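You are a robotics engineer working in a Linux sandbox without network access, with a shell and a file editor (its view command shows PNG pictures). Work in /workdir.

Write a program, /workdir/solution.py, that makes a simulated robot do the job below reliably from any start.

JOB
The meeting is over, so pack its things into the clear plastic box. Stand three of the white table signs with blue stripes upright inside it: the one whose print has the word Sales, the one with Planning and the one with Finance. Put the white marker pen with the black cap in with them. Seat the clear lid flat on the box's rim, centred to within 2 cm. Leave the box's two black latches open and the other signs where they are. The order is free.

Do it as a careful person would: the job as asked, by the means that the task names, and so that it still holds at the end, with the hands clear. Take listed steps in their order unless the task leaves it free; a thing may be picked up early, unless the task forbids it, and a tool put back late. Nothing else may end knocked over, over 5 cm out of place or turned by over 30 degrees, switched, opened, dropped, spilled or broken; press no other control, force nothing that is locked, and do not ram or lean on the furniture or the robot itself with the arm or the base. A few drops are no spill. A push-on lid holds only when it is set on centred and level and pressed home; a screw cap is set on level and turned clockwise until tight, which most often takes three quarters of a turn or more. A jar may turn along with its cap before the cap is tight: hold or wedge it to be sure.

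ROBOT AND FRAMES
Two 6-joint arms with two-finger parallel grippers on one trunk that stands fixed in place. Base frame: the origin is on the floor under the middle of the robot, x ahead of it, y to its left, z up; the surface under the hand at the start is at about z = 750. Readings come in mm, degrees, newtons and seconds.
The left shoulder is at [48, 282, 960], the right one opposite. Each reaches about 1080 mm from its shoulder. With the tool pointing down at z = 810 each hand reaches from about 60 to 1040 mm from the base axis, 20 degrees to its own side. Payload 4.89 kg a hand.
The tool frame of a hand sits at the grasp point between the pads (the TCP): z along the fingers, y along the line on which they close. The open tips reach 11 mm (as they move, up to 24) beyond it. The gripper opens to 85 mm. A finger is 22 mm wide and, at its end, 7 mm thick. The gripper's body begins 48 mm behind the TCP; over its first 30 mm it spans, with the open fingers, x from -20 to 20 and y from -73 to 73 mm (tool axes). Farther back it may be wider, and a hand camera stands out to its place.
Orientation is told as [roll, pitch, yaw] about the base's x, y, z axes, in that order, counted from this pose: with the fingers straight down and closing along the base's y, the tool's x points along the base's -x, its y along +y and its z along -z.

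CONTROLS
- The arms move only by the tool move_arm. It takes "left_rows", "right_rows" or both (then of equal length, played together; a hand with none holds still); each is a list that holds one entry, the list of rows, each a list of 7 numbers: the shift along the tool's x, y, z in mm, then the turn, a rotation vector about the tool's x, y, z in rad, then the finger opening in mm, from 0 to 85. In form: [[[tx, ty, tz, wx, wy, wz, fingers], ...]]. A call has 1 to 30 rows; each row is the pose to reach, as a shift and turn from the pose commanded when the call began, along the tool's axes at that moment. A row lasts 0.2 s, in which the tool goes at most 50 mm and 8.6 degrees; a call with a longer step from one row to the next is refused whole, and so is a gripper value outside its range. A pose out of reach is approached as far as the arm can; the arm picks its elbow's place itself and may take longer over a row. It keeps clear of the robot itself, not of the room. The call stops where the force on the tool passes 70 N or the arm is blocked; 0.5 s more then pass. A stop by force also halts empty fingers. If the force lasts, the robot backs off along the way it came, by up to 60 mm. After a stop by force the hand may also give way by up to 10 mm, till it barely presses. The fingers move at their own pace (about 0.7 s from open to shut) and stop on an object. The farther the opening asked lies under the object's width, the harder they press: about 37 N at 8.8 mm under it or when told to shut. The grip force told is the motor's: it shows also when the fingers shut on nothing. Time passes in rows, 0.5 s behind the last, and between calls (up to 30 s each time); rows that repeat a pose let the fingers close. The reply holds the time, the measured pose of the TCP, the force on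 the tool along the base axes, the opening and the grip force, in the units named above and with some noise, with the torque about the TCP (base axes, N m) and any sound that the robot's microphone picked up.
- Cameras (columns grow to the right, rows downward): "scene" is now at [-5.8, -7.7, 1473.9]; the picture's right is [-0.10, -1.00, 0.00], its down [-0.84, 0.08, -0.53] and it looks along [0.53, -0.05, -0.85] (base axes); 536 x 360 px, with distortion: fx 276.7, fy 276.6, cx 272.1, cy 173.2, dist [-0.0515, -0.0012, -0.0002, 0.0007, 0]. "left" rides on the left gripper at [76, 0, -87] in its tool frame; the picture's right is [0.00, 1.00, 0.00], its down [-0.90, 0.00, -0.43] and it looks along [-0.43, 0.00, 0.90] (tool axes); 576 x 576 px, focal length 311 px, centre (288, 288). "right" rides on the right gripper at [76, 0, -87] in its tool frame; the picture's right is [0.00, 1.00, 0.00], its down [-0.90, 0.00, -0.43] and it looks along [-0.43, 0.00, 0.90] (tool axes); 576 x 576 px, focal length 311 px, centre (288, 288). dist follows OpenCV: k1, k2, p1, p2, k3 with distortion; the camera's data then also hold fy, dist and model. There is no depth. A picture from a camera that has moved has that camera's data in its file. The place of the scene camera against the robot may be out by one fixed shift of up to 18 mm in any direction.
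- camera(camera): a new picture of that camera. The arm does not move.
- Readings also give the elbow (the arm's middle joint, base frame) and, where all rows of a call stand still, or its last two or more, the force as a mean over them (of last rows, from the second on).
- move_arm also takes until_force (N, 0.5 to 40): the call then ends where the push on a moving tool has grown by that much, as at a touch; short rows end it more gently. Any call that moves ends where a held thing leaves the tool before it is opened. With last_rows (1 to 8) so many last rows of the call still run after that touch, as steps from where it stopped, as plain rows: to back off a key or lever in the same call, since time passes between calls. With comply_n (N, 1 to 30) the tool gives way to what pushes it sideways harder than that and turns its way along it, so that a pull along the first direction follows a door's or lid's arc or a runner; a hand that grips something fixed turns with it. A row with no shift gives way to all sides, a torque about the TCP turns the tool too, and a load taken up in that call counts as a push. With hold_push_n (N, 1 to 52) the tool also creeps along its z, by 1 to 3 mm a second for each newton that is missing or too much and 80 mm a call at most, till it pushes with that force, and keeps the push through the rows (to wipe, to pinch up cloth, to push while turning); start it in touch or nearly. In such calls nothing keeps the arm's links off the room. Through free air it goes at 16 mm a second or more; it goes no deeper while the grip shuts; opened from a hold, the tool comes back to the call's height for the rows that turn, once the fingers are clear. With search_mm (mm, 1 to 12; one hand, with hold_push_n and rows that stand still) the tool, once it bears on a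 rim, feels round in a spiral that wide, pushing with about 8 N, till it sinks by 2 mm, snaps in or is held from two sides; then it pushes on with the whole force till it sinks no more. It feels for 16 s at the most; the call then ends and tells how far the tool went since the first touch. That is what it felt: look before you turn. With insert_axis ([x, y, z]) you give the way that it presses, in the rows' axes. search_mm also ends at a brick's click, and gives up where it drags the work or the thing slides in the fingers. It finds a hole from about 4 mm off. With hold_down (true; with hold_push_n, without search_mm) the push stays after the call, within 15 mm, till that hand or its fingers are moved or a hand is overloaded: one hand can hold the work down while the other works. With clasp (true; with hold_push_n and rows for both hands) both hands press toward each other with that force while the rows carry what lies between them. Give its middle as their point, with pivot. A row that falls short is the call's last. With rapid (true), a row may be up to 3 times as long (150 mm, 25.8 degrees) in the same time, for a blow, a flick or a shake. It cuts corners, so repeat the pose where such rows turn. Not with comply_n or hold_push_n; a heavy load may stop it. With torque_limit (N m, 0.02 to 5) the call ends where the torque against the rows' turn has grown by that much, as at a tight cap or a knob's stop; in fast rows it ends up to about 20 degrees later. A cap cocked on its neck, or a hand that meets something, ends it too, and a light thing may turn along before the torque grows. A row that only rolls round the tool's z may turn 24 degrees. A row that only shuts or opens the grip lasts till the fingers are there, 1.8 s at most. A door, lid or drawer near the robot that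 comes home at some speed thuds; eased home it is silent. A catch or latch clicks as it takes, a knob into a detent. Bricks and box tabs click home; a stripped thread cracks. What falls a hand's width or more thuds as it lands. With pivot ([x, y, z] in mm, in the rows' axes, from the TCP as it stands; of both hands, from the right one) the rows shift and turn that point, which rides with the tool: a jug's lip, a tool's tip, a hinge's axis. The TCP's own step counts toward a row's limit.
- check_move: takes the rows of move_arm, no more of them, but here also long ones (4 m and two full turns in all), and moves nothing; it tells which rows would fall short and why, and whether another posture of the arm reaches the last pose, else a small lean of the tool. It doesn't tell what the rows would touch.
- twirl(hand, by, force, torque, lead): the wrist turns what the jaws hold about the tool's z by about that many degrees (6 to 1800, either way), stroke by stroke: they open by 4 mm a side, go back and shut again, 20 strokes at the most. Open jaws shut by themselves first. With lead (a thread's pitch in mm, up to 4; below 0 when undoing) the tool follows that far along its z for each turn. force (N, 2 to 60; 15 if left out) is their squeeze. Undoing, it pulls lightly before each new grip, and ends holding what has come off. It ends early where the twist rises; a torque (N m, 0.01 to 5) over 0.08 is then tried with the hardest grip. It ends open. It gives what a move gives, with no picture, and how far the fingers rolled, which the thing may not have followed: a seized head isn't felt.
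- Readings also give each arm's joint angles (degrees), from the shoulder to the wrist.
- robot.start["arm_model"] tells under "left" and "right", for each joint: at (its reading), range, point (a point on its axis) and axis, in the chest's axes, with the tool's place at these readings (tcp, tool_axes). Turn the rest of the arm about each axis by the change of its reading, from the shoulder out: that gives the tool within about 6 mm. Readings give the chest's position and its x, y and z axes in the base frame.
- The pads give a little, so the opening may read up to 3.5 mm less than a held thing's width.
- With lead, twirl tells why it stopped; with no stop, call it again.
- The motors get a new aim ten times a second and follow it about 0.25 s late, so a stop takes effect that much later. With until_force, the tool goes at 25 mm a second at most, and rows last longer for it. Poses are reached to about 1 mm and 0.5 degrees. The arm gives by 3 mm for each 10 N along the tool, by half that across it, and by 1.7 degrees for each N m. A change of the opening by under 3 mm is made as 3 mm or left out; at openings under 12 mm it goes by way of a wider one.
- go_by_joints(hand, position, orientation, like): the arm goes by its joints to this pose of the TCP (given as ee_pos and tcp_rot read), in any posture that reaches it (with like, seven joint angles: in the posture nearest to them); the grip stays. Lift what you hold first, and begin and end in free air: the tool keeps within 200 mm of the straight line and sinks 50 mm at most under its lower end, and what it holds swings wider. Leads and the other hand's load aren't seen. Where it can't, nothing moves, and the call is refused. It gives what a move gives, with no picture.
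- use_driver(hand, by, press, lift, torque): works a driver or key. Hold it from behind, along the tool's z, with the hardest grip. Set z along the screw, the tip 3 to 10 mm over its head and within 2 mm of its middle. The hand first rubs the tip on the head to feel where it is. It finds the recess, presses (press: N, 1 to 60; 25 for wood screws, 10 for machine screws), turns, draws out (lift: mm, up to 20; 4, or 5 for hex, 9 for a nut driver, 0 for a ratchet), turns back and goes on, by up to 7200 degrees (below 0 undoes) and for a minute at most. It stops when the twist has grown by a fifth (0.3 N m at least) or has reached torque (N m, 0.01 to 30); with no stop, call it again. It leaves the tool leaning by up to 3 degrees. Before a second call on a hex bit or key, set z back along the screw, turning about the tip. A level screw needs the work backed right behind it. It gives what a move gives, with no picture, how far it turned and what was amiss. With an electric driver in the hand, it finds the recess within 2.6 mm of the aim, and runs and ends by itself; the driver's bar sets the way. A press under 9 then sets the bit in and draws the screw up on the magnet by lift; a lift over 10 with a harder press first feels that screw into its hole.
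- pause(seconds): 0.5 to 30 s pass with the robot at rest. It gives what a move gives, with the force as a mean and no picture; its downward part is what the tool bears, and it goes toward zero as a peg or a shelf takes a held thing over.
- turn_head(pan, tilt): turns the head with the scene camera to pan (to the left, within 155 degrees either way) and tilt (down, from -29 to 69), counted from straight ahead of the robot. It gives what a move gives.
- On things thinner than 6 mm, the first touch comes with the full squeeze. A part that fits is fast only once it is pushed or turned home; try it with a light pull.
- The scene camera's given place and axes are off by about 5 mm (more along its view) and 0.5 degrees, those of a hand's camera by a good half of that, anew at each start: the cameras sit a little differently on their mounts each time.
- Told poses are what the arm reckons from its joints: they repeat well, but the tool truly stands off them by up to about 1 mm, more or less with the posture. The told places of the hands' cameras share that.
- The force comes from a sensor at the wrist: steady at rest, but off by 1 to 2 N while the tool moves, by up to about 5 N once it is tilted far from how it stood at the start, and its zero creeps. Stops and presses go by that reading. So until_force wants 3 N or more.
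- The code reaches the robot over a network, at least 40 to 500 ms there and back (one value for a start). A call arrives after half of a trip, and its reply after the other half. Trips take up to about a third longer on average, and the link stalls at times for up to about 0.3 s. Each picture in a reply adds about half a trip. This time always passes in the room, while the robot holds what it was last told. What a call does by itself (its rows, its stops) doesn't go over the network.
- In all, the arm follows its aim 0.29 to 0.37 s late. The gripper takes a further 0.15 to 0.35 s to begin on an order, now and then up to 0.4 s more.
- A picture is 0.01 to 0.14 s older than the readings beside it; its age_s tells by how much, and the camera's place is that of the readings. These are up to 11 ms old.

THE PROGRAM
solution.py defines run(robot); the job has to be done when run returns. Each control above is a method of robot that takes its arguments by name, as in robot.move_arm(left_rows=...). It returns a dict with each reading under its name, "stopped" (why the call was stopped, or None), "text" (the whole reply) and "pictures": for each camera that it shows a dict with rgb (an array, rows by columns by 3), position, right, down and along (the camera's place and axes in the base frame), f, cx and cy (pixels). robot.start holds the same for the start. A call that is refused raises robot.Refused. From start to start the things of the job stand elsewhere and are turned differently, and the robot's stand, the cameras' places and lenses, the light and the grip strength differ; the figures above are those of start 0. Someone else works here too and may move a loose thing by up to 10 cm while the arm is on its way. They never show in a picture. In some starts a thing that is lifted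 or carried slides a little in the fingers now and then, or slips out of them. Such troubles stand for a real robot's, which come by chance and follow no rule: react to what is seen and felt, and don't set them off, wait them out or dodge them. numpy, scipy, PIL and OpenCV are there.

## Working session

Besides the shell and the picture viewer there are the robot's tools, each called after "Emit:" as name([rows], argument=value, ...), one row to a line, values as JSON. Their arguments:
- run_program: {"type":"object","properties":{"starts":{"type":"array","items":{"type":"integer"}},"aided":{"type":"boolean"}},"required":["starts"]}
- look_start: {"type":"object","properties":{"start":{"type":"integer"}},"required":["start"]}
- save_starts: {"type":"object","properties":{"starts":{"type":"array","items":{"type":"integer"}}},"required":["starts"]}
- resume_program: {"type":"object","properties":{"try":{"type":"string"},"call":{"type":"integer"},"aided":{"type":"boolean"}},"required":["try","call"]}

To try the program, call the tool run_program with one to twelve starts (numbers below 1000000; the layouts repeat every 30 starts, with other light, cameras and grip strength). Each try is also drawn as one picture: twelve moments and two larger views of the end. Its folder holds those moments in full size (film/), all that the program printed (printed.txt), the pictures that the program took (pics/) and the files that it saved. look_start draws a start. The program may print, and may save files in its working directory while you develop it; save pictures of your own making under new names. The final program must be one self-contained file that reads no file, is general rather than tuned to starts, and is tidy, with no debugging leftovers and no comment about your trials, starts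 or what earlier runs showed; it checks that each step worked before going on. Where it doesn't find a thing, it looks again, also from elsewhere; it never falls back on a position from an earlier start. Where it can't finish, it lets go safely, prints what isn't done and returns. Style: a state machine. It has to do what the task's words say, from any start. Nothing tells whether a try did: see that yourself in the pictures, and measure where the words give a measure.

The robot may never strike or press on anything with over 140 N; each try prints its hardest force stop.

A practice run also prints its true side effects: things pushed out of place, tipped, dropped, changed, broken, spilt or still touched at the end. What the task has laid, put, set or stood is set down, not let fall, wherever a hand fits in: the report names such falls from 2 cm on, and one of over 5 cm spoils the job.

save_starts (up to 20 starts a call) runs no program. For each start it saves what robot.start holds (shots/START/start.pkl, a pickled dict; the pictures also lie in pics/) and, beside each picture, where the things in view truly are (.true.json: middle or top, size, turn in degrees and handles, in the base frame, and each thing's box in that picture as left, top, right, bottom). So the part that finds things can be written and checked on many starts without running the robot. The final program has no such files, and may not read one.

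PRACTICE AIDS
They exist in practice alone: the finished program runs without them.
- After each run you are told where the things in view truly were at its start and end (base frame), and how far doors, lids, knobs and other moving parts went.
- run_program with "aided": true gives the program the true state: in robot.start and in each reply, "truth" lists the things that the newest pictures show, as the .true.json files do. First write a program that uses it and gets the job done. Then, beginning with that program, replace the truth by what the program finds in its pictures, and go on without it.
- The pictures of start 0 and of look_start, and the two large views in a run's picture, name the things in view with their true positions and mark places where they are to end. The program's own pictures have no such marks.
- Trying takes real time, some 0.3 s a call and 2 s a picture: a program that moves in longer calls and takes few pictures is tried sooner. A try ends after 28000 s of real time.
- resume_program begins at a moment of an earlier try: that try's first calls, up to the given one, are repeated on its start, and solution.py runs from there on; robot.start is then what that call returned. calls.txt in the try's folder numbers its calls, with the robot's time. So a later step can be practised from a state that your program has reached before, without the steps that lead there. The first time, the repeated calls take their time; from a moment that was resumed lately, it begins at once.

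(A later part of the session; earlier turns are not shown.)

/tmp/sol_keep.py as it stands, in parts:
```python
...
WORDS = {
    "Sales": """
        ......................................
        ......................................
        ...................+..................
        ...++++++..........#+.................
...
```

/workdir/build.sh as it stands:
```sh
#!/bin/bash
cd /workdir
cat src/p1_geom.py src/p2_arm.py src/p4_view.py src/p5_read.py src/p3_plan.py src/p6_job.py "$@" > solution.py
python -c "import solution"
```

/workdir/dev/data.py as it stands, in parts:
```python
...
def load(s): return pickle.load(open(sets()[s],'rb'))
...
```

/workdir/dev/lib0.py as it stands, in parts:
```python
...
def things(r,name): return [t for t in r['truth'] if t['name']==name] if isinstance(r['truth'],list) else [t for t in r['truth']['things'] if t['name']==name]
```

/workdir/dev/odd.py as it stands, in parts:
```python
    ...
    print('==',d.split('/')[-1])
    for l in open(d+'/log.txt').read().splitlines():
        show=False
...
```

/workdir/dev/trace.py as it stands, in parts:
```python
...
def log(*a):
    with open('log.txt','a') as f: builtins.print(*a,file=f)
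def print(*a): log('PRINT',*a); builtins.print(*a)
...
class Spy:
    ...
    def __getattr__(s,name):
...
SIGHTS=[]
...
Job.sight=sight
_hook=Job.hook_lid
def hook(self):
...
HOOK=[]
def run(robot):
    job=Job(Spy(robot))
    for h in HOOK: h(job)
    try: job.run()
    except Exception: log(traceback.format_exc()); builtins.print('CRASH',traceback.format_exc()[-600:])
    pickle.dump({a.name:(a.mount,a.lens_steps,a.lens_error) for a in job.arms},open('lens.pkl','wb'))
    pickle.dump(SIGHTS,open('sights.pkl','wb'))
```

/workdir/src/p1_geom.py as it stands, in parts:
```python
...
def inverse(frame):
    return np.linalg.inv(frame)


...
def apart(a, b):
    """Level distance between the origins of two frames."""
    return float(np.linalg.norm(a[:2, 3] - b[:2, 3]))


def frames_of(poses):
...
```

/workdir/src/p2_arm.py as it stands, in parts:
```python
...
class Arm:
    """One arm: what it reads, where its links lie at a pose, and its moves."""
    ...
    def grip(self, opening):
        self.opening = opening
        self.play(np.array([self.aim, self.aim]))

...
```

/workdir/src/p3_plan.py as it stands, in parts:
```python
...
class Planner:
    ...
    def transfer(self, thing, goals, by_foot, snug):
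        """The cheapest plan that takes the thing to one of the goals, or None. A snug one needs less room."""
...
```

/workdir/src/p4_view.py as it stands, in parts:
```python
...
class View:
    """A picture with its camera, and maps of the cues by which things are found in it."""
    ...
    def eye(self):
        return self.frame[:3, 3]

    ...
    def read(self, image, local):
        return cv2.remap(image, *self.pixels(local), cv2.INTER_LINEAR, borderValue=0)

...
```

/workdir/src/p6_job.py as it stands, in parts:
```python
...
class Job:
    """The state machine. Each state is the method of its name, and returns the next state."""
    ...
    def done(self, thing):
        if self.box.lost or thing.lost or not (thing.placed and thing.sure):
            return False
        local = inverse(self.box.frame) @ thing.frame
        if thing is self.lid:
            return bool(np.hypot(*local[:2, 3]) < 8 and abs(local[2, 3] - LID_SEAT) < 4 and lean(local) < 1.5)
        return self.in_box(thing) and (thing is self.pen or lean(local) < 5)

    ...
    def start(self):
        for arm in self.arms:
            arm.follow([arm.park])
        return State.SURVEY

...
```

```bash
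cd /workdir && grep -l "slipped" runs/*/log.txt | wc -l; ls runs | wc -l; grep -B2 -A3 "slipped" runs/0[12]*/log.txt | grep -v "^--" | grep "slipped\|left the tool\|SEARCH\|DROP" | sed 's/runs\///; s/\/log.txt//; s/cpu[0-9.]*//; s/stopped in row/row/; s/F \[.*\] //' | cut -c1-150 | tail -90
```

```text
21
89
020_start12-#125-136 t268  SEARCH Sales (688 145 755 h92 l0.2) sure=0 lost=0 done=0 err [-0.1, 0.0, 0.3] yaw-0.3 truetilt 0 
020_start12-   DROP Sales [680.0, 156.0, 962.0]
020_start12:PRINT Setback: the Sales slipped out of the fingers
020_start12-#162-171 t328  SEARCH Sales (403 80 769 h-113 l99.6) sure=0 lost=0 done=0 err [-20.4, 47.7, -43.5] yaw+0.0 truetilt 0 
020_start13-   DROP pen [543.0, 230.0, 955.0]
020_start13:PRINT Setback: the pen slipped out of the fingers
020_start13-#76-85 t168  SEARCH pen (608 112 750 h113 l0.0) sure=0 lost=0 done=0 err [-1.6, 1.0, -4.5] yaw+0.6 truetilt 90 
020_start14-   DROP Sales [569.0, 157.0, 893.0]
020_start14:PRINT Setback: the Sales slipped out of the fingers
020_start14-#106-119 t225  SEARCH Sales (568 157 750 h91 l0.0) sure=0 lost=0 done=0 err [-0.7, 0.1, -4.5] yaw-0.3 truetilt 0 
020_start14-   DROP Sales [569.0, 156.0, 894.0]
020_start14:PRINT Setback: the Sales slipped out of the fingers
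020_start14-#144-153 t287  SEARCH Sales (571 159 750 h90 l0.0) sure=0 lost=0 done=0 err [2.5, 2.5, -4.5] yaw+0.4 truetilt 0 
020_start15-   DROP Finance [565.0, 218.0, 1011.0]
020_start15:PRINT Setback: the Finance slipped out of the fingers
020_start15-#109-118 t228  SEARCH Finance (567 191 750 h84 l0.0) sure=0 lost=0 done=0 err [-0.1, -29.0, -4.5] yaw+0.3 truetilt 0 
020_start3-   DROP Sales [668.0, -106.0, 1036.0]
020_start3:PRINT Setback: the Sales slipped out of the fingers
020_start3-#95-104 t239  SEARCH Sales (629 -167 778 h-92 l99.7) sure=0 lost=0 done=0 err [-0.9, 2.4, 0.7] yaw+0.1 truetilt 99 
020_start3-      #151 move_arm [441.5, -569.9, 1022.8] w 0.0 row 12 (right hand): the held thing left the tool; the comm {'heard': 'thud'}
020_start3:PRINT Setback: the Planning slipped out of the fingers
020_start3-#153-162 t379  SEARCH Planning (441 -566 750 h155 l0.0) sure=0 lost=0 done=0 err [1.7, 0.9, -0.5] yaw-0.1 truetilt 0 
020_start9-   DROP Planning [503.0, -556.0, 1024.0]
020_start9:PRINT Setback: the Planning slipped out of the fingers
020_start9-#129-138 t292  SEARCH Planning (494 -631 750 h131 l0.0) sure=0 lost=0 done=0 err [-0.9, 0.1, -0.5] yaw+0.3 truetilt 0 
020_start9-      #200 move_arm [397.4, -175.5, 860.2] w 0.0 row 6 (right hand): the held thing left the tool; the comma 
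020_start9:PRINT Setback: the lid slipped out of the fingers
020_start9-#202-211 t465  SEARCH lid (417 -319 750 h8 l0.0) sure=0 lost=0 done=0 err [0.4, -0.0, 0.0] yaw-0.1 truetilt 0 
021_start16-      #90 move_arm [714.0, -365.4, 938.2] w 0.0 row 7 (right hand): the held thing left the tool; the comma 
021_start16:PRINT Setback: the Sales slipped out of the fingers
021_start16-#92-101 t190  SEARCH Sales (719 -365 750 h85 l0.0) sure=0 lost=0 done=0 err [0.3, 0.5, -0.5] yaw+0.4 truetilt 0 
021_start16-      #114 move_arm [430.7, -608.4, 1026.9] w 0.0 row 12 (right hand): the held thing left the tool; the comm {'heard': 'thud'}
021_start16:PRINT Setback: the Planning slipped out of the fingers
021_start16-#116-125 t235  SEARCH Planning (427 -606 750 h134 l0.0) sure=0 lost=0 done=0 err [0.3, -0.4, -0.5] yaw+0.2 truetilt 0 
021_start16-      #233 move_arm [419.3, -10.6, 990.2] w 0.0 row 7 (right hand): the held thing left the tool; the comma {'heard': 'thud'}
021_start16:PRINT Setback: the lid slipped out of the fingers
021_start16-#235-244 t478  SEARCH lid (543 -222 750 h13 l0.0) sure=0 lost=0 done=0 err [0.1, 0.1, 0.0] yaw-0.1 truetilt 0 
021_start16-      #282 move_arm [478.0, -16.1, 995.7] w 0.0 row 20 (right hand): the held thing left the tool; the comm 
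021_start16:PRINT Setback: the lid slipped out of the fingers
021_start16-#284-293 t564  SEARCH lid (516 -223 750 h10 l0.0) sure=0 lost=0 done=0 err [0.3, -0.3, 0.0] yaw-0.2 truetilt 0 
021_start18-      #68 move_arm [566.6, 429.2, 946.6] w 0.0 row 12 (left hand): the held thing left the tool; the comma {'heard': 'thud'}
021_start18:PRINT Setback: the pen slipped out of the fingers
021_start18-#70-79 t141  SEARCH pen (554 429 750 h-0 l0.0) sure=0 lost=0 done=0 err [0.6, 0.2, -0.5] yaw-0.3 truetilt 90 
021_start18-      #212 move_arm [510.4, -237.6, 990.6] w 0.0 row 20 (right hand): the held thing left the tool; the comm {'heard': 'thud'}
021_start18:PRINT Setback: the lid slipped out of the fingers
021_start18-#214-223 t452  SEARCH lid (371 -260 965 h99 l0.1) sure=0 lost=1 done=0 err [493.5, 139.9, 938.9] yaw-18.8 truetilt 173 
021_start21-      #66 move_arm [476.7, 485.5, 846.9] w 0.0 row 5 (left hand): the held thing left the tool; the comman 
021_start21:PRINT Setback: the pen slipped out of the fingers
021_start21-#68-77 t137  SEARCH pen (515 471 750 h-3 l0.0) sure=0 lost=0 done=0 err [-1.1, -1.5, -0.5] yaw-2.3 truetilt 90 
021_start21-      #90 move_arm [473.6, 476.3, 949.0] w 0.0 row 11 (left hand): the held thing left the tool; the comma {'heard': 'thud, thud, thud'}
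021_start21:PRINT Setback: the pen slipped out of the fingers
021_start21-#92-101 t177  SEARCH pen (422 462 750 h-9 l0.0) sure=0 lost=0 done=0 err [0.7, -0.1, -0.5] yaw+0.8 truetilt 90 
021_start22-      #65 move_arm [517.8, 481.2, 947.6] w 0.0 row 12 (left hand): the held thing left the tool; the comma {'heard': 'thud'}
021_start22:PRINT Setback: the pen slipped out of the fingers
021_start22-#67-76 t152  SEARCH pen (513 474 750 h0 l0.0) sure=0 lost=0 done=0 err [0.1, 1.5, -0.5] yaw+0.5 truetilt 90 
021_start22-      #114 move_arm [740.3, -243.7, 1015.7] w 0.0 row 11 (right hand): the held thing left the tool; the comm 
021_start22:PRINT Setback: the Sales slipped out of the fingers
021_start22-#116-128 t270  SEARCH Sales (696 -237 777 h-101 l94.0) sure=0 lost=0 done=0 err [-1.3, 0.2, 1.2] yaw-0.1 truetilt 94 
021_start22-      #252 move_arm [640.0, -638.6, 956.4] w 0.0 row 8 (right hand): the held thing left the tool; the comma 
021_start22:PRINT Setback: the Sales slipped out of the fingers
021_start22-#254-263 t597  SEARCH Sales (640 -638 750 h1 l0.0) sure=0 lost=0 done=0 err [0.0, 0.8, -0.5] yaw+0.3 truetilt 0 
021_start22:PRINT Setback: the lid slipped out of the fingers
021_start22-#315-326 t742  SEARCH lid (653 120 882 h81 l0.1) sure=0 lost=0 done=0 err [-0.6, 0.9, 0.5] yaw+0.1 truetilt 0 
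027_start16-      #141 move_arm [427.2, -606.7, 945.7] w 0.0 row 7 (right hand): the held thing left the tool; the comma 
027_start16:PRINT Setback: the Planning slipped out of the fingers
027_start16-#143-152 t303  SEARCH Planning (429 -610 750 h134 l0.0) sure=0 lost=0 done=0 err [0.3, -1.0, -0.5] yaw+0.1 truetilt 0 
027_start18-      #118 move_arm [362.6, 233.0, 977.1] w 0.0 row 9 (left hand): the held thing left the tool; the comman 
027_start18:PRINT Setback: the Finance slipped out of the fingers
027_start18-#120-129 t253  SEARCH Finance (383 238 750 h97 l0.0) sure=0 lost=0 done=0 err [-0.5, 0.3, -0.5] yaw+0.7 truetilt 0 
027_start24-      #90 move_arm [794.3, -165.6, 1035.7] w 0.0 row 17 (right hand): the held thing left the tool; the comm {'heard': 'thud'}
027_start24:PRINT Setback: the Sales slipped out of the fingers
027_start24-#92-103 t234  SEARCH Sales (792 -166 750 h91 l0.0) sure=0 lost=0 done=0 err [-1.3, -0.3, -0.5] yaw-0.2 truetilt 0 
027_start25-      #113 move_arm [433.7, -698.1, 946.2] w 0.0 row 8 (right hand): the held thing left the tool; the comma 
027_start25:PRINT Setback: the Planning slipped out of the fingers
027_start25-#115-124 t269  SEARCH Planning (433 -699 750 h38 l0.0) sure=0 lost=0 done=0 err [-0.2, -0.6, -0.5] yaw-0.2 truetilt 0 
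027_start25-      #203 move_arm [432.9, 119.3, 935.7] w 0.0 row 9 (right hand): the held thing left the tool; the comma 
027_start25:PRINT Setback: the lid slipped out of the fingers
027_start25-#205-216 t478  SEARCH lid (586 122 889 h91 l2.9) sure=0 lost=0 done=0 err [-0.8, -0.8, 0.4] yaw-0.3 truetilt 3 
027_start25-      #246 move_arm [445.1, 119.5, 977.4] w 0.0 row 6 (left hand): the held thing left the tool; the comman 
027_start25:PRINT Setback: the lid slipped out of the fingers
027_start25-#248-257 t558  SEARCH lid (546 110 750 h91 l0.0) sure=0 lost=0 done=0 err [-38.5, -12.1, -131.0] yaw-0.4 truetilt 0 
027_start26-      #118 move_arm [429.8, -573.2, 958.2] w 0.0 row 8 (right hand): the held thing left the tool; the comma 
027_start26:PRINT Setback: the Planning slipped out of the fingers
027_start26-#120-129 t251  SEARCH Planning (440 -542 770 h156 l90.6) sure=0 lost=0 done=0 err [1.6, 0.6, -2.6] yaw-0.1 truetilt 94 
027_start28-      #181 move_arm [440.0, -180.5, 853.8] w 0.0 row 6 (right hand): the held thing left the tool; the comma 
027_start28:PRINT Setback: the lid slipped out of the fingers
027_start28-#183-192 t405  SEARCH lid (461 -325 750 h8 l0.0) sure=0 lost=0 done=0 err [-0.8, 0.3, 0.0] yaw+0.2 truetilt 0 
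027_start28-      #223 move_arm [440.7, -182.9, 908.7] w 0.0 row 9 (right hand): the held thing left the tool; the comma 
027_start28:PRINT Setback: the lid slipped out of the fingers
027_start28-#225-234 t474  SEARCH lid (461 -321 750 h8 l0.0) sure=0 lost=0 done=0 err [-0.7, 0.6, 0.0] yaw+0.0 truetilt 0 
```

```bash
cd /workdir && cat > dev/liddrop.py <<'EOF'


# ======== practice only: lid alone, released on purpose near the box, to exercise the recovery
def install(job):
    sp=job.link.robot; rng=np.random.default_rng(int(abs(sum(sp.start['left_ee_pos'])*10+sp.start['pictures']['left']['rgb'].sum()))%2**31)
    Job.packed=lambda s:True
    Job.undone=lambda s:[] if s.done(s.lid) else ['lid']
    _choose=Job.choose
    def choose(s):
        for t,w in zip([t for t in s.signs if not t.name],list(WORDS)+['other sign']*9): t.name=w
        if s.done(s.lid) and st['n']<3 and False: pass
        return _choose(s)
    Job.choose=choose
    st=dict(load=None,d=None,n=0); inner=sp.__getattr__('move_arm')
    def move_arm(**kw):
        arm=job.arm
        if arm.load is not st['load']:
            st['load']=arm.load; st['d']=None
            if arm.load is not None and st['n']<3:
                d0=apart(arm.load.frame,job.box.frame)
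                st['d']=rng.uniform(0.05,0.9)*min(d0,370) if d0>25 else None
        key=arm.name+'_rows'
        if st['d'] is None: return inner(**kw)
        rows=[list(r) for r in kw[key][0]]
        F=frames_of(arm.aim); hit=None
        for k,r in enumerate(rows):
            S=np.eye(4); S[:3,:3]=Rotation.from_rotvec(r[3:6]).as_matrix(); S[:3,3]=r[:3]
            if apart(F@S@inverse(job.transfer.grip.hold),job.box.frame)<st['d']: hit=k; break
        if hit is None: return inner(**kw)
        k=max(0,hit-2); d=st['d']; st['d']=None; st['n']+=1; rows=rows[:k+4]
        for r in rows[k:]: r[6]=arm.load_width+12
        r=inner(**{key:[rows]}); log('   DROP',arm.load.name,'d %.0f'%d,np.round(r[arm.name+'_ee_pos']).tolist())
        r=dict(inner(**{key:[[[0,0,0,0,0,0,0]]*2]})); r['stopped']='the held thing left the tool'
        return r
    sp.move_arm=move_arm
HOOK.append(install)
EOF
cat > /tmp/e.py <<'EOF'
s=open('/workdir/dev/trace.py').read()
s=s.replace('''_hook=Job.hook_lid''','''_red=Job.rediscover
REDS=[]
def rediscover(self,thing,views,region):
    if thing.tries: REDS.append(dict(n=self.link.robot.n,views=[(v.arm.name,v.told,v.n) for v in views],region=region,index=self.things.index(thing),things=[(t.kind,t.frame,t.name,t.lost) for t in self.things],truth=self.link.robot.truth))
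    _red(self,thing,views,region)
Job.rediscover=rediscover
_picture=Arm.picture
def picture(self):
    p=dict(_picture(self)); p['n']=self.link.robot.n; return p
Arm.picture=picture
_vinit=View.__init__
def vinit(self,picture,arm,with_hand=False):
    _vinit(self,picture,arm,with_hand); self.n=picture.get('n')
View.__init__=vinit
_hook=Job.hook_lid''')
s=s.replace("""    pickle.dump(SIGHTS,open('sights.pkl','wb'))""","""    pickle.dump(SIGHTS,open('sights.pkl','wb')); pickle.dump(REDS,open('reds.pkl','wb'))""")
open('/workdir/dev/trace.py','w').write(s)
EOF
python /tmp/e.py && ./build.sh dev/trace.py dev/liddrop.py && echo ok; cat dev/replay.py; python - <<'EOF'
import json,glob
f=glob.glob('/workdir/shots/0/pics/*left*.true.json')[0]
print(json.dumps(json.load(open(f)))[:1800])
EOF
```

```text
ok
from fake import *
NAMES={'sign':'table sign','pen':'marker pen','lid':'clear box lid','box':'clear storage box'}
def miss(th,truth):
    c=[t for t in truth if t['name']==NAMES.get(th.kind)]
    if not c: return None,None
    m=th.middle if th.kind!='pen' else apply(th.frame,[-9,0,9.5])
    t=min(c,key=lambda t:np.linalg.norm(t['centre']-m)); yaw=t['yaw']+(90 if th.kind=='pen' else 0)
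    e=m-t['centre']+[0,0,{'box':2}.get(th.kind,0)]
    return float(np.linalg.norm(e)+abs(np.radians(wrap(heading(th.frame)-yaw,180)))*EXTENTS[th.kind]*.5),t
def job_of(rec):
    j=Job(FR(0)); j.things[:]=[Thing(k,f,n,lost=l) for k,f,n,l in rec['things']]; j.box,j.lid,j.pen,j.screen=j.things[:4]
    return j,j.things[rec['index']]
def records(pats,name='sights'):
    for pat in pats:
        for d in sorted(glob.glob('/workdir/runs/%s/%s.pkl'%(pat,name))):
            r=d.split('/')[-2]; A=arms_of(r)
            for rec in pickle.load(open(d,'rb')): rec['run']=r; rec['arms']=A; yield rec
{"time_s": 0.0, "things": [{"name": "table sign", "centre": [823.0, -175.0, 804.0], "size": [200.0, 50.0, 108.0], "yaw": 85.0, "tilt": 0, "foot_top_z": [750.0, 857.0], "box": [0, 349, 128, 409]}, {"name": "storage box", "top": [665.0, 264.0, 754.0], "size": [311.0, 221.0], "yaw": -93.0}, {"name": "table sign", "centre": [562.0, -517.0, 804.0], "size": [200.0, 50.0, 108.0], "yaw": 40.0, "tilt": 0, "foot_top_z": [750.0, 857.0]}, {"name": "table sign", "centre": [386.0, 32.0, 804.0], "size": [200.0, 50.0, 108.0], "yaw": 167.0, "tilt": 0, "foot_top_z": [750.0, 857.0], "box": [77, 0, 151, 194]}, {"name": "marker pen", "centre": [558.0, 530.0, 759.0], "size": [19.0, 19.0, 116.0], "yaw": -90.0, "tilt": 90, "foot_top_z": [749.0, 770.0], "box": [455, 192, 482, 251]}, {"name": "clear box lid", "centre": [530.0, -210.0, 758.0], "size": [395.0, 305.0, 16.0], "yaw": 8.0, "tilt": 0, "foot_top_z": [750.0, 766.0], "box": [0, 47, 128, 331]}, {"name": "rim of the clear storage box", "top": [665.0, 264.0, 881.0], "size": [401.0, 311.0], "yaw": -93.0}, {"name": "clear storage box", "centre": [665.0, 264.0, 822.0], "size": [413.0, 295.0, 145.0], "yaw": -93.0, "tilt": 0, "foot_top_z": [750.0, 895.0], "box": [144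, 219, 467, 419]}, {"name": "right latch of the clear box", "centre": [653.0, 56.0, 860.0], "handles": [[654.0, 58.0, 848.0]], "moves": "turns", "axis": [1.0, -0.06, 0.0], "pivot": [654.0, 62.0, 874.0], "now": 158.0, "shut_open": [0.0, 158.0], "box": [138, 274, 164, 349]}, {"name": "left latch of the clear box", "centre": [677.0, 472.0, 860.0], "handles": [[677.0, 470.0, 848.0]], "moves": "turns", "axis": [-1.0, 0.06, 0.0], "pivot": [676.0, 466.0, 874.0], "now": 158.0, "shut_open": [0.0, 158.0], "box": [430, 288, 463, 351]}]}
```

Emit:
run_program(starts=[0,1,3,4,5,6,7,8], aided=true)

```text
start 0: the program ran to its end; ended at 348 s after 163 calls; force stops 0; side effects: none; picture: runs/032_start0/film.png
truly, at the start (base frame, mm): table sign middle [823.0, -175.0, 804.0], turned 85.0 degrees; storage box top [665.0, 264.0, 754.0], turned -93.0 degrees; table sign middle [562.0, -517.0, 804.0], turned 40.0 degrees; table sign middle [386.0, 32.0, 804.0], turned 167.0 degrees; marker pen middle [558.0, 530.0, 759.0], turned -90.0 degrees; clear box lid middle [530.0, -210.0, 758.0], turned 8.0 degrees; rim of the clear storage box top [665.0, 264.0, 881.0], turned -93.0 degrees; clear storage box middle [665.0, 264.0, 822.0], turned -93.0 degrees; right latch of the clear box middle [653.0, 56.0, 860.0], turned to 158.0 degrees (shut 0.0, open 158.0); left latch of the clear box middle [677.0, 472.0, 860.0], turned to 158.0 degrees (shut 0.0, open 158.0)
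truly, at the end (base frame, mm): table sign middle [823.0, -175.0, 804.0], turned 85.0 degrees; storage box top [655.0, 265.0, 754.0], turned -93.0 degrees; table sign middle [562.0, -517.0, 804.0], turned 40.0 degrees; table sign middle [386.0, 32.0, 804.0], turned 167.0 degrees; marker pen middle [558.0, 530.0, 759.0], turned -90.0 degrees; clear box lid middle [658.0, 265.0, 889.0], turned -93.0 degrees; rim of the clear storage box top [655.0, 265.0, 881.0], turned -93.0 degrees; left latch of the clear box middle [667.0, 472.0, 860.0], turned to 158.0 degrees (shut 0.0, open 158.0); black marker pen cap middle [611.0, 530.0, 760.0], turned -90.0 degrees
truly, parts that move: right latch of the clear box turns from 0 (shut) to 158 (open) degrees: 158 at the start, 158 to 158 on the way, 158 at the end; left latch of the clear box turns from 0 (shut) to 158 (open) degrees: 158 at the start, 158 to 158 on the way, 158 at the end; earbud case lid turns from 0 (shut) to 100 (open) degrees: -0 at the start, -0 to -0 on the way, -0 at the end; canister flap turns from 0 (shut) to 130 (open) degrees: -0 at the start, -0 to -0 on the way, -0 at the end; right pedestal top drawer slides from 0 (shut) to 360 (open) mm: 0 at the start, 0 to 0 on the way, 0 at the end; drawer key turns from 0 (shut) to 90 (open) degrees: 90 at the start, 90 to 90 on the way, 90 at the end; right cable flap turns from 0 (shut) to 100 (open) degrees: -0 at the start, -0 to -0 on the way, -0 at the end
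Setback: the lid slipped out of the fingers
Setback: the lid slipped out of the fingers
Setback: the lid slipped out of the fingers
All is packed and the lid is seated.

start 1: the program ran to its end; ended at 704 s after 291 calls; force stops 0; side effects: none; picture: runs/032_start1/film.png
truly, at the start (base frame, mm): table sign middle [799.0, -302.0, 804.0], turned -78.0 degrees; storage box top [607.0, 217.0, 754.0], turned 78.0 degrees; table sign middle [446.0, -672.0, 804.0], turned 142.0 degrees; table sign middle [303.0, 143.0, 804.0], turned 118.0 degrees; marker pen middle [508.0, 480.0, 759.0], turned -90.0 degrees; clear box lid middle [522.0, -382.0, 758.0], turned 8.0 degrees; rim of the clear storage box top [607.0, 217.0, 881.0], turned 78.0 degrees; clear storage box middle [607.0, 217.0, 822.0], turned 78.0 degrees; left latch of the clear box middle [565.0, 13.0, 860.0], turned to 158.0 degrees (shut 0.0, open 158.0); right latch of the clear box middle [649.0, 421.0, 860.0], turned to 158.0 degrees (shut 0.0, open 158.0); power bank middle [846.0, -441.0, 917.0], turned -133.0 degrees; earbud case lid middle [795.0, -512.0, 937.0], turned to -0.0 degrees (shut 0.0, open 100.0); black marker pen cap middle [561.0, 480.0, 760.0], turned -90.0 degrees; earbud case middle [795.0, -512.0, 916.0], turned -70.0 degrees
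truly, at the end (base frame, mm): table sign middle [799.0, -302.0, 804.0], turned -78.0 degrees; storage box top [598.0, 222.0, 754.0], turned 79.0 degrees; table sign middle [446.0, -672.0, 804.0], turned 142.0 degrees; table sign middle [303.0, 143.0, 804.0], turned 118.0 degrees; marker pen middle [508.0, 480.0, 759.0], turned -90.0 degrees; clear box lid middle [601.0, 222.0, 889.0], turned 79.0 degrees; rim of the clear storage box top [598.0, 222.0, 881.0], turned 79.0 degrees; right latch of the clear box middle [639.0, 426.0, 860.0], turned to 158.0 degrees (shut 0.0, open 158.0); black marker pen cap middle [561.0, 480.0, 760.0], turned -90.0 degrees; table sign middle [650.0, 650.0, 804.0], turned -76.0 degrees
truly, parts that move: left latch of the clear box turns from 0 (shut) to 158 (open) degrees: 158 at the start, 158 to 158 on the way, 158 at the end; right latch of the clear box turns from 0 (shut) to 158 (open) degrees: 158 at the start, 158 to 158 on the way, 158 at the end; earbud case lid turns from 0 (shut) to 100 (open) degrees: -0 at the start, -0 to -0 on the way, -0 at the end; canister flap turns from 0 (shut) to 130 (open) degrees: -0 at the start, -0 to -0 on the way, -0 at the end; right cable flap turns from 0 (shut) to 100 (open) degrees: -0 at the start, -0 to -0 on the way, -0 at the end; right pedestal top drawer slides from 0 (shut) to 360 (open) mm: 0 at the start, 0 to 0 on the way, 0 at the end
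Setback: the lid slipped out of the fingers
Setback: the lid slipped out of the fingers
Setback: the lid slipped out of the fingers
All is packed and the lid is seated.

start 3: the program ran to its end; ended at 768 s after 268 calls; force stops 0; side effects: none; picture: runs/032_start3/film.png
truly, at the start (base frame, mm): table sign middle [734.0, -251.0, 804.0], turned -78.0 degrees; storage box top [594.0, 249.0, 754.0], turned -87.0 degrees; table sign middle [441.0, -571.0, 804.0], turned -26.0 degrees; table sign middle [307.0, 420.0, 804.0], turned -94.0 degrees; marker pen middle [458.0, 530.0, 759.0], turned -90.0 degrees; clear box lid middle [413.0, -182.0, 758.0], turned 8.0 degrees; rim of the clear storage box top [594.0, 249.0, 881.0], turned -87.0 degrees; clear storage box middle [594.0, 249.0, 822.0], turned -87.0 degrees; left latch of the clear box middle [583.0, 457.0, 860.0], turned to 158.0 degrees (shut 0.0, open 158.0); right latch of the clear box middle [605.0, 41.0, 860.0], turned to 158.0 degrees (shut 0.0, open 158.0); black marker pen cap middle [511.0, 530.0, 760.0], turned -90.0 degrees
truly, at the end (base frame, mm): table sign middle [735.0, -255.0, 804.0], turned -78.0 degrees; storage box top [594.0, 249.0, 754.0], turned -87.0 degrees; table sign middle [441.0, -571.0, 804.0], turned -26.0 degrees; table sign middle [307.0, 420.0, 804.0], turned -94.0 degrees; marker pen middle [458.0, 530.0, 759.0], turned -90.0 degrees; clear box lid middle [531.0, -75.0, 842.0], turned 21.0 degrees; rim of the clear storage box top [594.0, 249.0, 881.0], turned -87.0 degrees; left latch of the clear box middle [583.0, 457.0, 860.0], turned to 158.0 degrees (shut 0.0, open 158.0); black marker pen cap middle [511.0, 530.0,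 760.0], turned -90.0 degrees; earbud case lid middle [745.0, -462.0, 937.0], turned to -0.0 degrees (shut 0.0, open 100.0); earbud case middle [745.0, -462.0, 916.0], turned -70.0 degrees; table sign middle [600.0, 700.0, 804.0], turned -76.0 degrees
truly, parts that move: left latch of the clear box turns from 0 (shut) to 158 (open) degrees: 158 at the start, 158 to 158 on the way, 158 at the end; right latch of the clear box turns from 0 (shut) to 158 (open) degrees: 158 at the start, 158 to 158 on the way, 158 at the end; earbud case lid turns from 0 (shut) to 100 (open) degrees: -0 at the start, -0 to -0 on the way, -0 at the end; canister flap turns from 0 (shut) to 130 (open) degrees: -0 at the start, -0 to -0 on the way, -0 at the end; right cable flap turns from 0 (shut) to 100 (open) degrees: -0 at the start, -0 to -0 on the way, -0 at the end; power bank button slides from 0 (shut) to 1 (open) mm: -0 at the start, -0 to -0 on the way, -0 at the end
Setback: the lid slipped out of the fingers
Not done: lid.

start 4: the program ran to its end; ended at 193 s after 87 calls; force stops 0; side effects: none; picture: runs/032_start4/film.png
truly, at the start (base frame, mm): table sign middle [689.0, -299.0, 804.0], turned -97.0 degrees; storage box top [537.0, 161.0, 754.0], turned 109.0 degrees; table sign middle [482.0, -612.0, 804.0], turned -136.0 degrees; table sign middle [261.0, 202.0, 804.0], turned 77.0 degrees; marker pen middle [458.0, 430.0, 759.0], turned -90.0 degrees; clear box lid middle [402.0, -275.0, 758.0], turned 8.0 degrees; rim of the clear storage box top [537.0, 161.0, 881.0], turned 109.0 degrees; left latch of the clear box middle [604.0, -36.0, 860.0], turned to 158.0 degrees (shut 0.0, open 158.0); right latch of the clear box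 middle [470.0, 358.0, 860.0], turned to 158.0 degrees (shut 0.0, open 158.0); clear storage box middle [537.0, 161.0, 822.0], turned 109.0 degrees
truly, at the end (base frame, mm): table sign middle [689.0, -299.0, 804.0], turned -97.0 degrees; storage box top [537.0, 161.0, 754.0], turned 109.0 degrees; table sign middle [482.0, -612.0, 804.0], turned -136.0 degrees; table sign middle [261.0, 202.0, 804.0], turned 77.0 degrees; marker pen middle [458.0, 430.0, 759.0], turned -90.0 degrees; clear box lid middle [410.0, -169.0, 842.0], turned 48.0 degrees; rim of the clear storage box top [537.0, 161.0, 881.0], turned 109.0 degrees; right latch of the clear box middle [470.0, 358.0, 860.0], turned to 158.0 degrees (shut 0.0, open 158.0); earbud case lid middle [746.0, -561.0, 937.0], turned to -0.0 degrees (shut 0.0, open 100.0); table sign middle [600.0, 600.0, 804.0], turned -76.0 degrees; earbud case middle [746.0, -561.0, 916.0], turned -70.0 degrees; black marker pen cap middle [511.0, 430.0, 760.0], turned -90.0 degrees
truly, parts that move: left latch of the clear box turns from 0 (shut) to 158 (open) degrees: 158 at the start, 158 to 158 on the way, 158 at the end; right latch of the clear box turns from 0 (shut) to 158 (open) degrees: 158 at the start, 158 to 158 on the way, 158 at the end; earbud case lid turns from 0 (shut) to 100 (open) degrees: -0 at the start, -0 to -0 on the way, -0 at the end; canister flap turns from 0 (shut) to 130 (open) degrees: -0 at the start, -0 to -0 on the way, -0 at the end; right cable flap turns from 0 (shut) to 100 (open) degrees: -0 at the start, -0 to -0 on the way, -0 at the end
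Setback: the lid slipped out of the fingers
Not done: lid.

start 5: the program ran to its end; ended at 401 s after 165 calls; force stops 0; side effects: none; picture: runs/032_start5/film.png
truly, at the start (base frame, mm): table sign middle [689.0, -400.0, 804.0], turned -88.0 degrees; storage box top [519.0, 171.0, 754.0], turned -89.0 degrees; table sign middle [522.0, -560.0, 804.0], turned 161.0 degrees; table sign middle [260.0, 169.0, 804.0], turned -71.0 degrees; marker pen middle [458.0, 480.0, 759.0], turned -90.0 degrees; clear box lid middle [415.0, -245.0, 758.0], turned 8.0 degrees; rim of the clear storage box top [519.0, 171.0, 881.0], turned -89.0 degrees; clear storage box middle [519.0, 171.0, 822.0], turned -89.0 degrees; right latch of the clear box middle [521.0, -37.0, 860.0], turned to 158.0 degrees (shut 0.0, open 158.0); left latch of the clear box middle [517.0, 379.0, 860.0], turned to 158.0 degrees (shut 0.0, open 158.0)
truly, at the end (base frame, mm): table sign middle [689.0, -400.0, 804.0], turned -88.0 degrees; storage box top [510.0, 171.0, 754.0], turned -89.0 degrees; table sign middle [522.0, -560.0, 804.0], turned 161.0 degrees; table sign middle [260.0, 169.0, 804.0], turned -71.0 degrees; marker pen middle [458.0, 480.0, 759.0], turned -90.0 degrees; clear box lid middle [512.0, 171.0, 889.0], turned 91.0 degrees; rim of the clear storage box top [510.0, 171.0, 881.0], turned -89.0 degrees; left latch of the clear box middle [507.0, 379.0, 860.0], turned to 158.0 degrees (shut 0.0, open 158.0); earbud case lid middle [745.0, -512.0, 937.0], turned to -0.0 degrees (shut 0.0, open 100.0); black marker pen cap middle [511.0, 480.0, 760.0], turned -90.0 degrees; earbud case middle [745.0, -512.0, 916.0], turned -70.0 degrees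; table sign middle [600.0, 650.0, 804.0], turned -76.0 degrees
truly, parts that move: right latch of the clear box turns from 0 (shut) to 158 (open) degrees: 158 at the start, 158 to 158 on the way, 158 at the end; left latch of the clear box turns from 0 (shut) to 158 (open) degrees: 158 at the start, 158 to 158 on the way, 158 at the end; earbud case lid turns from 0 (shut) to 100 (open) degrees: -0 at the start, -0 to -0 on the way, -0 at the end; canister flap turns from 0 (shut) to 130 (open) degrees: -0 at the start, -0 to -0 on the way, -0 at the end; right pedestal top drawer slides from 0 (shut) to 360 (open) mm: 0 at the start, 0 to 0 on the way, 0 at the end; right cable flap turns from 0 (shut) to 100 (open) degrees: -0 at the start, -0 to -0 on the way, -0 at the end
Setback: the lid slipped out of the fingers
Setback: the lid slipped out of the fingers
Setback: the lid slipped out of the fingers
All is packed and the lid is seated.

start 6: the program ran to its end; ended at 347 s after 161 calls; force stops 0; side effects: none; picture: runs/032_start6/film.png
truly, at the start (base frame, mm): table sign middle [776.0, -338.0, 804.0], turned -108.0 degrees; storage box top [628.0, 130.0, 754.0], turned -96.0 degrees; table sign middle [330.0, -632.0, 804.0], turned 142.0 degrees; table sign middle [335.0, 204.0, 804.0], turned 170.0 degrees; marker pen middle [508.0, 430.0, 759.0], turned -90.0 degrees; clear box lid middle [480.0, -310.0, 758.0], turned 8.0 degrees; rim of the clear storage box top [628.0, 130.0, 881.0], turned -96.0 degrees; right latch of the clear box middle [606.0, -77.0, 860.0], turned to 158.0 degrees (shut 0.0, open 158.0); clear storage box middle [628.0, 130.0, 822.0], turned -96.0 degrees; power bank middle [846.0,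 -491.0, 917.0], turned -133.0 degrees; earbud case lid middle [795.0, -562.0, 937.0], turned to -0.0 degrees (shut 0.0, open 100.0); left latch of the clear box middle [651.0, 337.0, 860.0], turned to 158.0 degrees (shut 0.0, open 158.0)
truly, at the end (base frame, mm): table sign middle [776.0, -338.0, 804.0], turned -108.0 degrees; storage box top [619.0, 131.0, 754.0], turned -96.0 degrees; table sign middle [330.0, -632.0, 804.0], turned 142.0 degrees; table sign middle [335.0, 204.0, 804.0], turned 170.0 degrees; marker pen middle [508.0, 430.0, 759.0], turned -90.0 degrees; clear box lid middle [621.0, 131.0, 889.0], turned 84.0 degrees; rim of the clear storage box top [619.0, 131.0, 881.0], turned -96.0 degrees; left latch of the clear box middle [642.0, 338.0, 860.0], turned to 158.0 degrees (shut 0.0, open 158.0); table sign middle [650.0, 600.0, 804.0], turned -76.0 degrees; black marker pen cap middle [561.0, 430.0, 760.0], turned -90.0 degrees
truly, parts that move: right latch of the clear box turns from 0 (shut) to 158 (open) degrees: 158 at the start, 158 to 158 on the way, 158 at the end; earbud case lid turns from 0 (shut) to 100 (open) degrees: -0 at the start, -0 to -0 on the way, -0 at the end; left latch of the clear box turns from 0 (shut) to 158 (open) degrees: 158 at the start, 158 to 158 on the way, 158 at the end; canister flap turns from 0 (shut) to 130 (open) degrees: -0 at the start, -0 to -0 on the way, -0 at the end; right cable flap turns from 0 (shut) to 100 (open) degrees: -0 at the start, -0 to -0 on the way, -0 at the end
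Setback: the lid slipped out of the fingers
Setback: the lid slipped out of the fingers
Setback: the lid slipped out of the fingers
All is packed and the lid is seated.

start 7: the program ran to its end; ended at 739 s after 273 calls; force stops 0; side effects: none; picture: runs/032_start7/film.png
truly, at the start (base frame, mm): table sign middle [818.0, -140.0, 804.0], turned 96.0 degrees; storage box top [619.0, 121.0, 754.0], turned -89.0 degrees; table sign middle [605.0, -711.0, 804.0], turned 67.0 degrees; table sign middle [401.0, 1.0, 804.0], turned -107.0 degrees; marker pen middle [558.0, 430.0, 759.0], turned -90.0 degrees; clear box lid middle [480.0, -295.0, 758.0], turned 8.0 degrees; rim of the clear storage box top [619.0, 121.0, 881.0], turned -89.0 degrees; right latch of the clear box middle [621.0, -87.0, 860.0], turned to 158.0 degrees (shut 0.0, open 158.0); clear storage box middle [619.0, 121.0, 822.0], turned -89.0 degrees; left latch of the clear box middle [617.0, 329.0, 860.0], turned to 158.0 degrees (shut 0.0, open 158.0)
truly, at the end (base frame, mm): table sign middle [818.0, -140.0, 804.0], turned 96.0 degrees; storage box top [619.0, 121.0, 754.0], turned -89.0 degrees; table sign middle [605.0, -711.0, 804.0], turned 67.0 degrees; table sign middle [401.0, 1.0, 804.0], turned -107.0 degrees; marker pen middle [558.0, 430.0, 759.0], turned -90.0 degrees; clear box lid middle [560.0, -215.0, 842.0], turned 27.0 degrees; rim of the clear storage box top [619.0, 121.0, 881.0], turned -89.0 degrees; left latch of the clear box middle [617.0, 329.0, 860.0], turned to 158.0 degrees (shut 0.0, open 158.0)
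truly, parts that move: right latch of the clear box turns from 0 (shut) to 158 (open) degrees: 158 at the start, 158 to 158 on the way, 158 at the end; left latch of the clear box turns from 0 (shut) to 158 (open) degrees: 158 at the start, 158 to 158 on the way, 158 at the end; earbud case lid turns from 0 (shut) to 100 (open) degrees: -0 at the start, -0 to -0 on the way, -0 at the end; right cable flap turns from 0 (shut) to 100 (open) degrees: -0 at the start, -0 to -0 on the way, -0 at the end; canister flap turns from 0 (shut) to 130 (open) degrees: -0 at the start, -0 to -0 on the way, -0 at the end
Setback: the lid slipped out of the fingers
Not done: lid.

start 8: the program ran to its end; ended at 360 s after 190 calls; force stops 0; side effects: none; picture: runs/032_start8/film.png
truly, at the start (base frame, mm): table sign middle [834.0, -198.0, 804.0], turned 102.0 degrees; storage box top [647.0, 196.0, 754.0], turned 113.0 degrees; table sign middle [559.0, -557.0, 804.0], turned 153.0 degrees; table sign middle [361.0, 42.0, 804.0], turned -102.0 degrees; marker pen middle [558.0, 480.0, 759.0], turned -90.0 degrees; clear box lid middle [530.0, -260.0, 758.0], turned 8.0 degrees; rim of the clear storage box top [647.0, 196.0, 881.0], turned 113.0 degrees; right latch of the clear box middle [565.0, 387.0, 860.0], turned to 158.0 degrees (shut 0.0, open 158.0); clear storage box middle [647.0, 196.0, 822.0], turned 113.0 degrees; left latch of the clear box middle [729.0, 4.0, 860.0], turned to 158.0 degrees (shut 0.0, open 158.0); black marker pen cap middle [611.0, 480.0, 760.0], turned -90.0 degrees
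truly, at the end (base frame, mm): table sign middle [834.0, -198.0, 804.0], turned 102.0 degrees; storage box top [638.0, 192.0, 754.0], turned 113.0 degrees; table sign middle [559.0, -557.0, 804.0], turned 153.0 degrees; table sign middle [361.0, 42.0, 804.0], turned -102.0 degrees; marker pen middle [558.0, 480.0, 759.0], turned -90.0 degrees; clear box lid middle [640.0, 194.0, 889.0], turned 113.0 degrees; rim of the clear storage box top [638.0, 192.0, 881.0], turned 113.0 degrees; right latch of the clear box middle [557.0, 384.0, 860.0], turned to 158.0 degrees (shut 0.0, open 158.0)
truly, parts that move: right latch of the clear box turns from 0 (shut) to 158 (open) degrees: 158 at the start, 158 to 158 on the way, 158 at the end; left latch of the clear box turns from 0 (shut) to 158 (open) degrees: 158 at the start, 158 to 158 on the way, 158 at the end; earbud case lid turns from 0 (shut) to 100 (open) degrees: -0 at the start, -0 to -0 on the way, -0 at the end; canister flap turns from 0 (shut) to 130 (open) degrees: -0 at the start, -0 to -0 on the way, -0 at the end; right cable flap turns from 0 (shut) to 100 (open) degrees: -0 at the start, -0 to -0 on the way, -0 at the end
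Setback: the lid slipped out of the fingers
Setback: the lid slipped out of the fingers
Setback: the lid slipped out of the fingers
Setback: the lid slipped out of the fingers
All is packed and the lid is seated.
```

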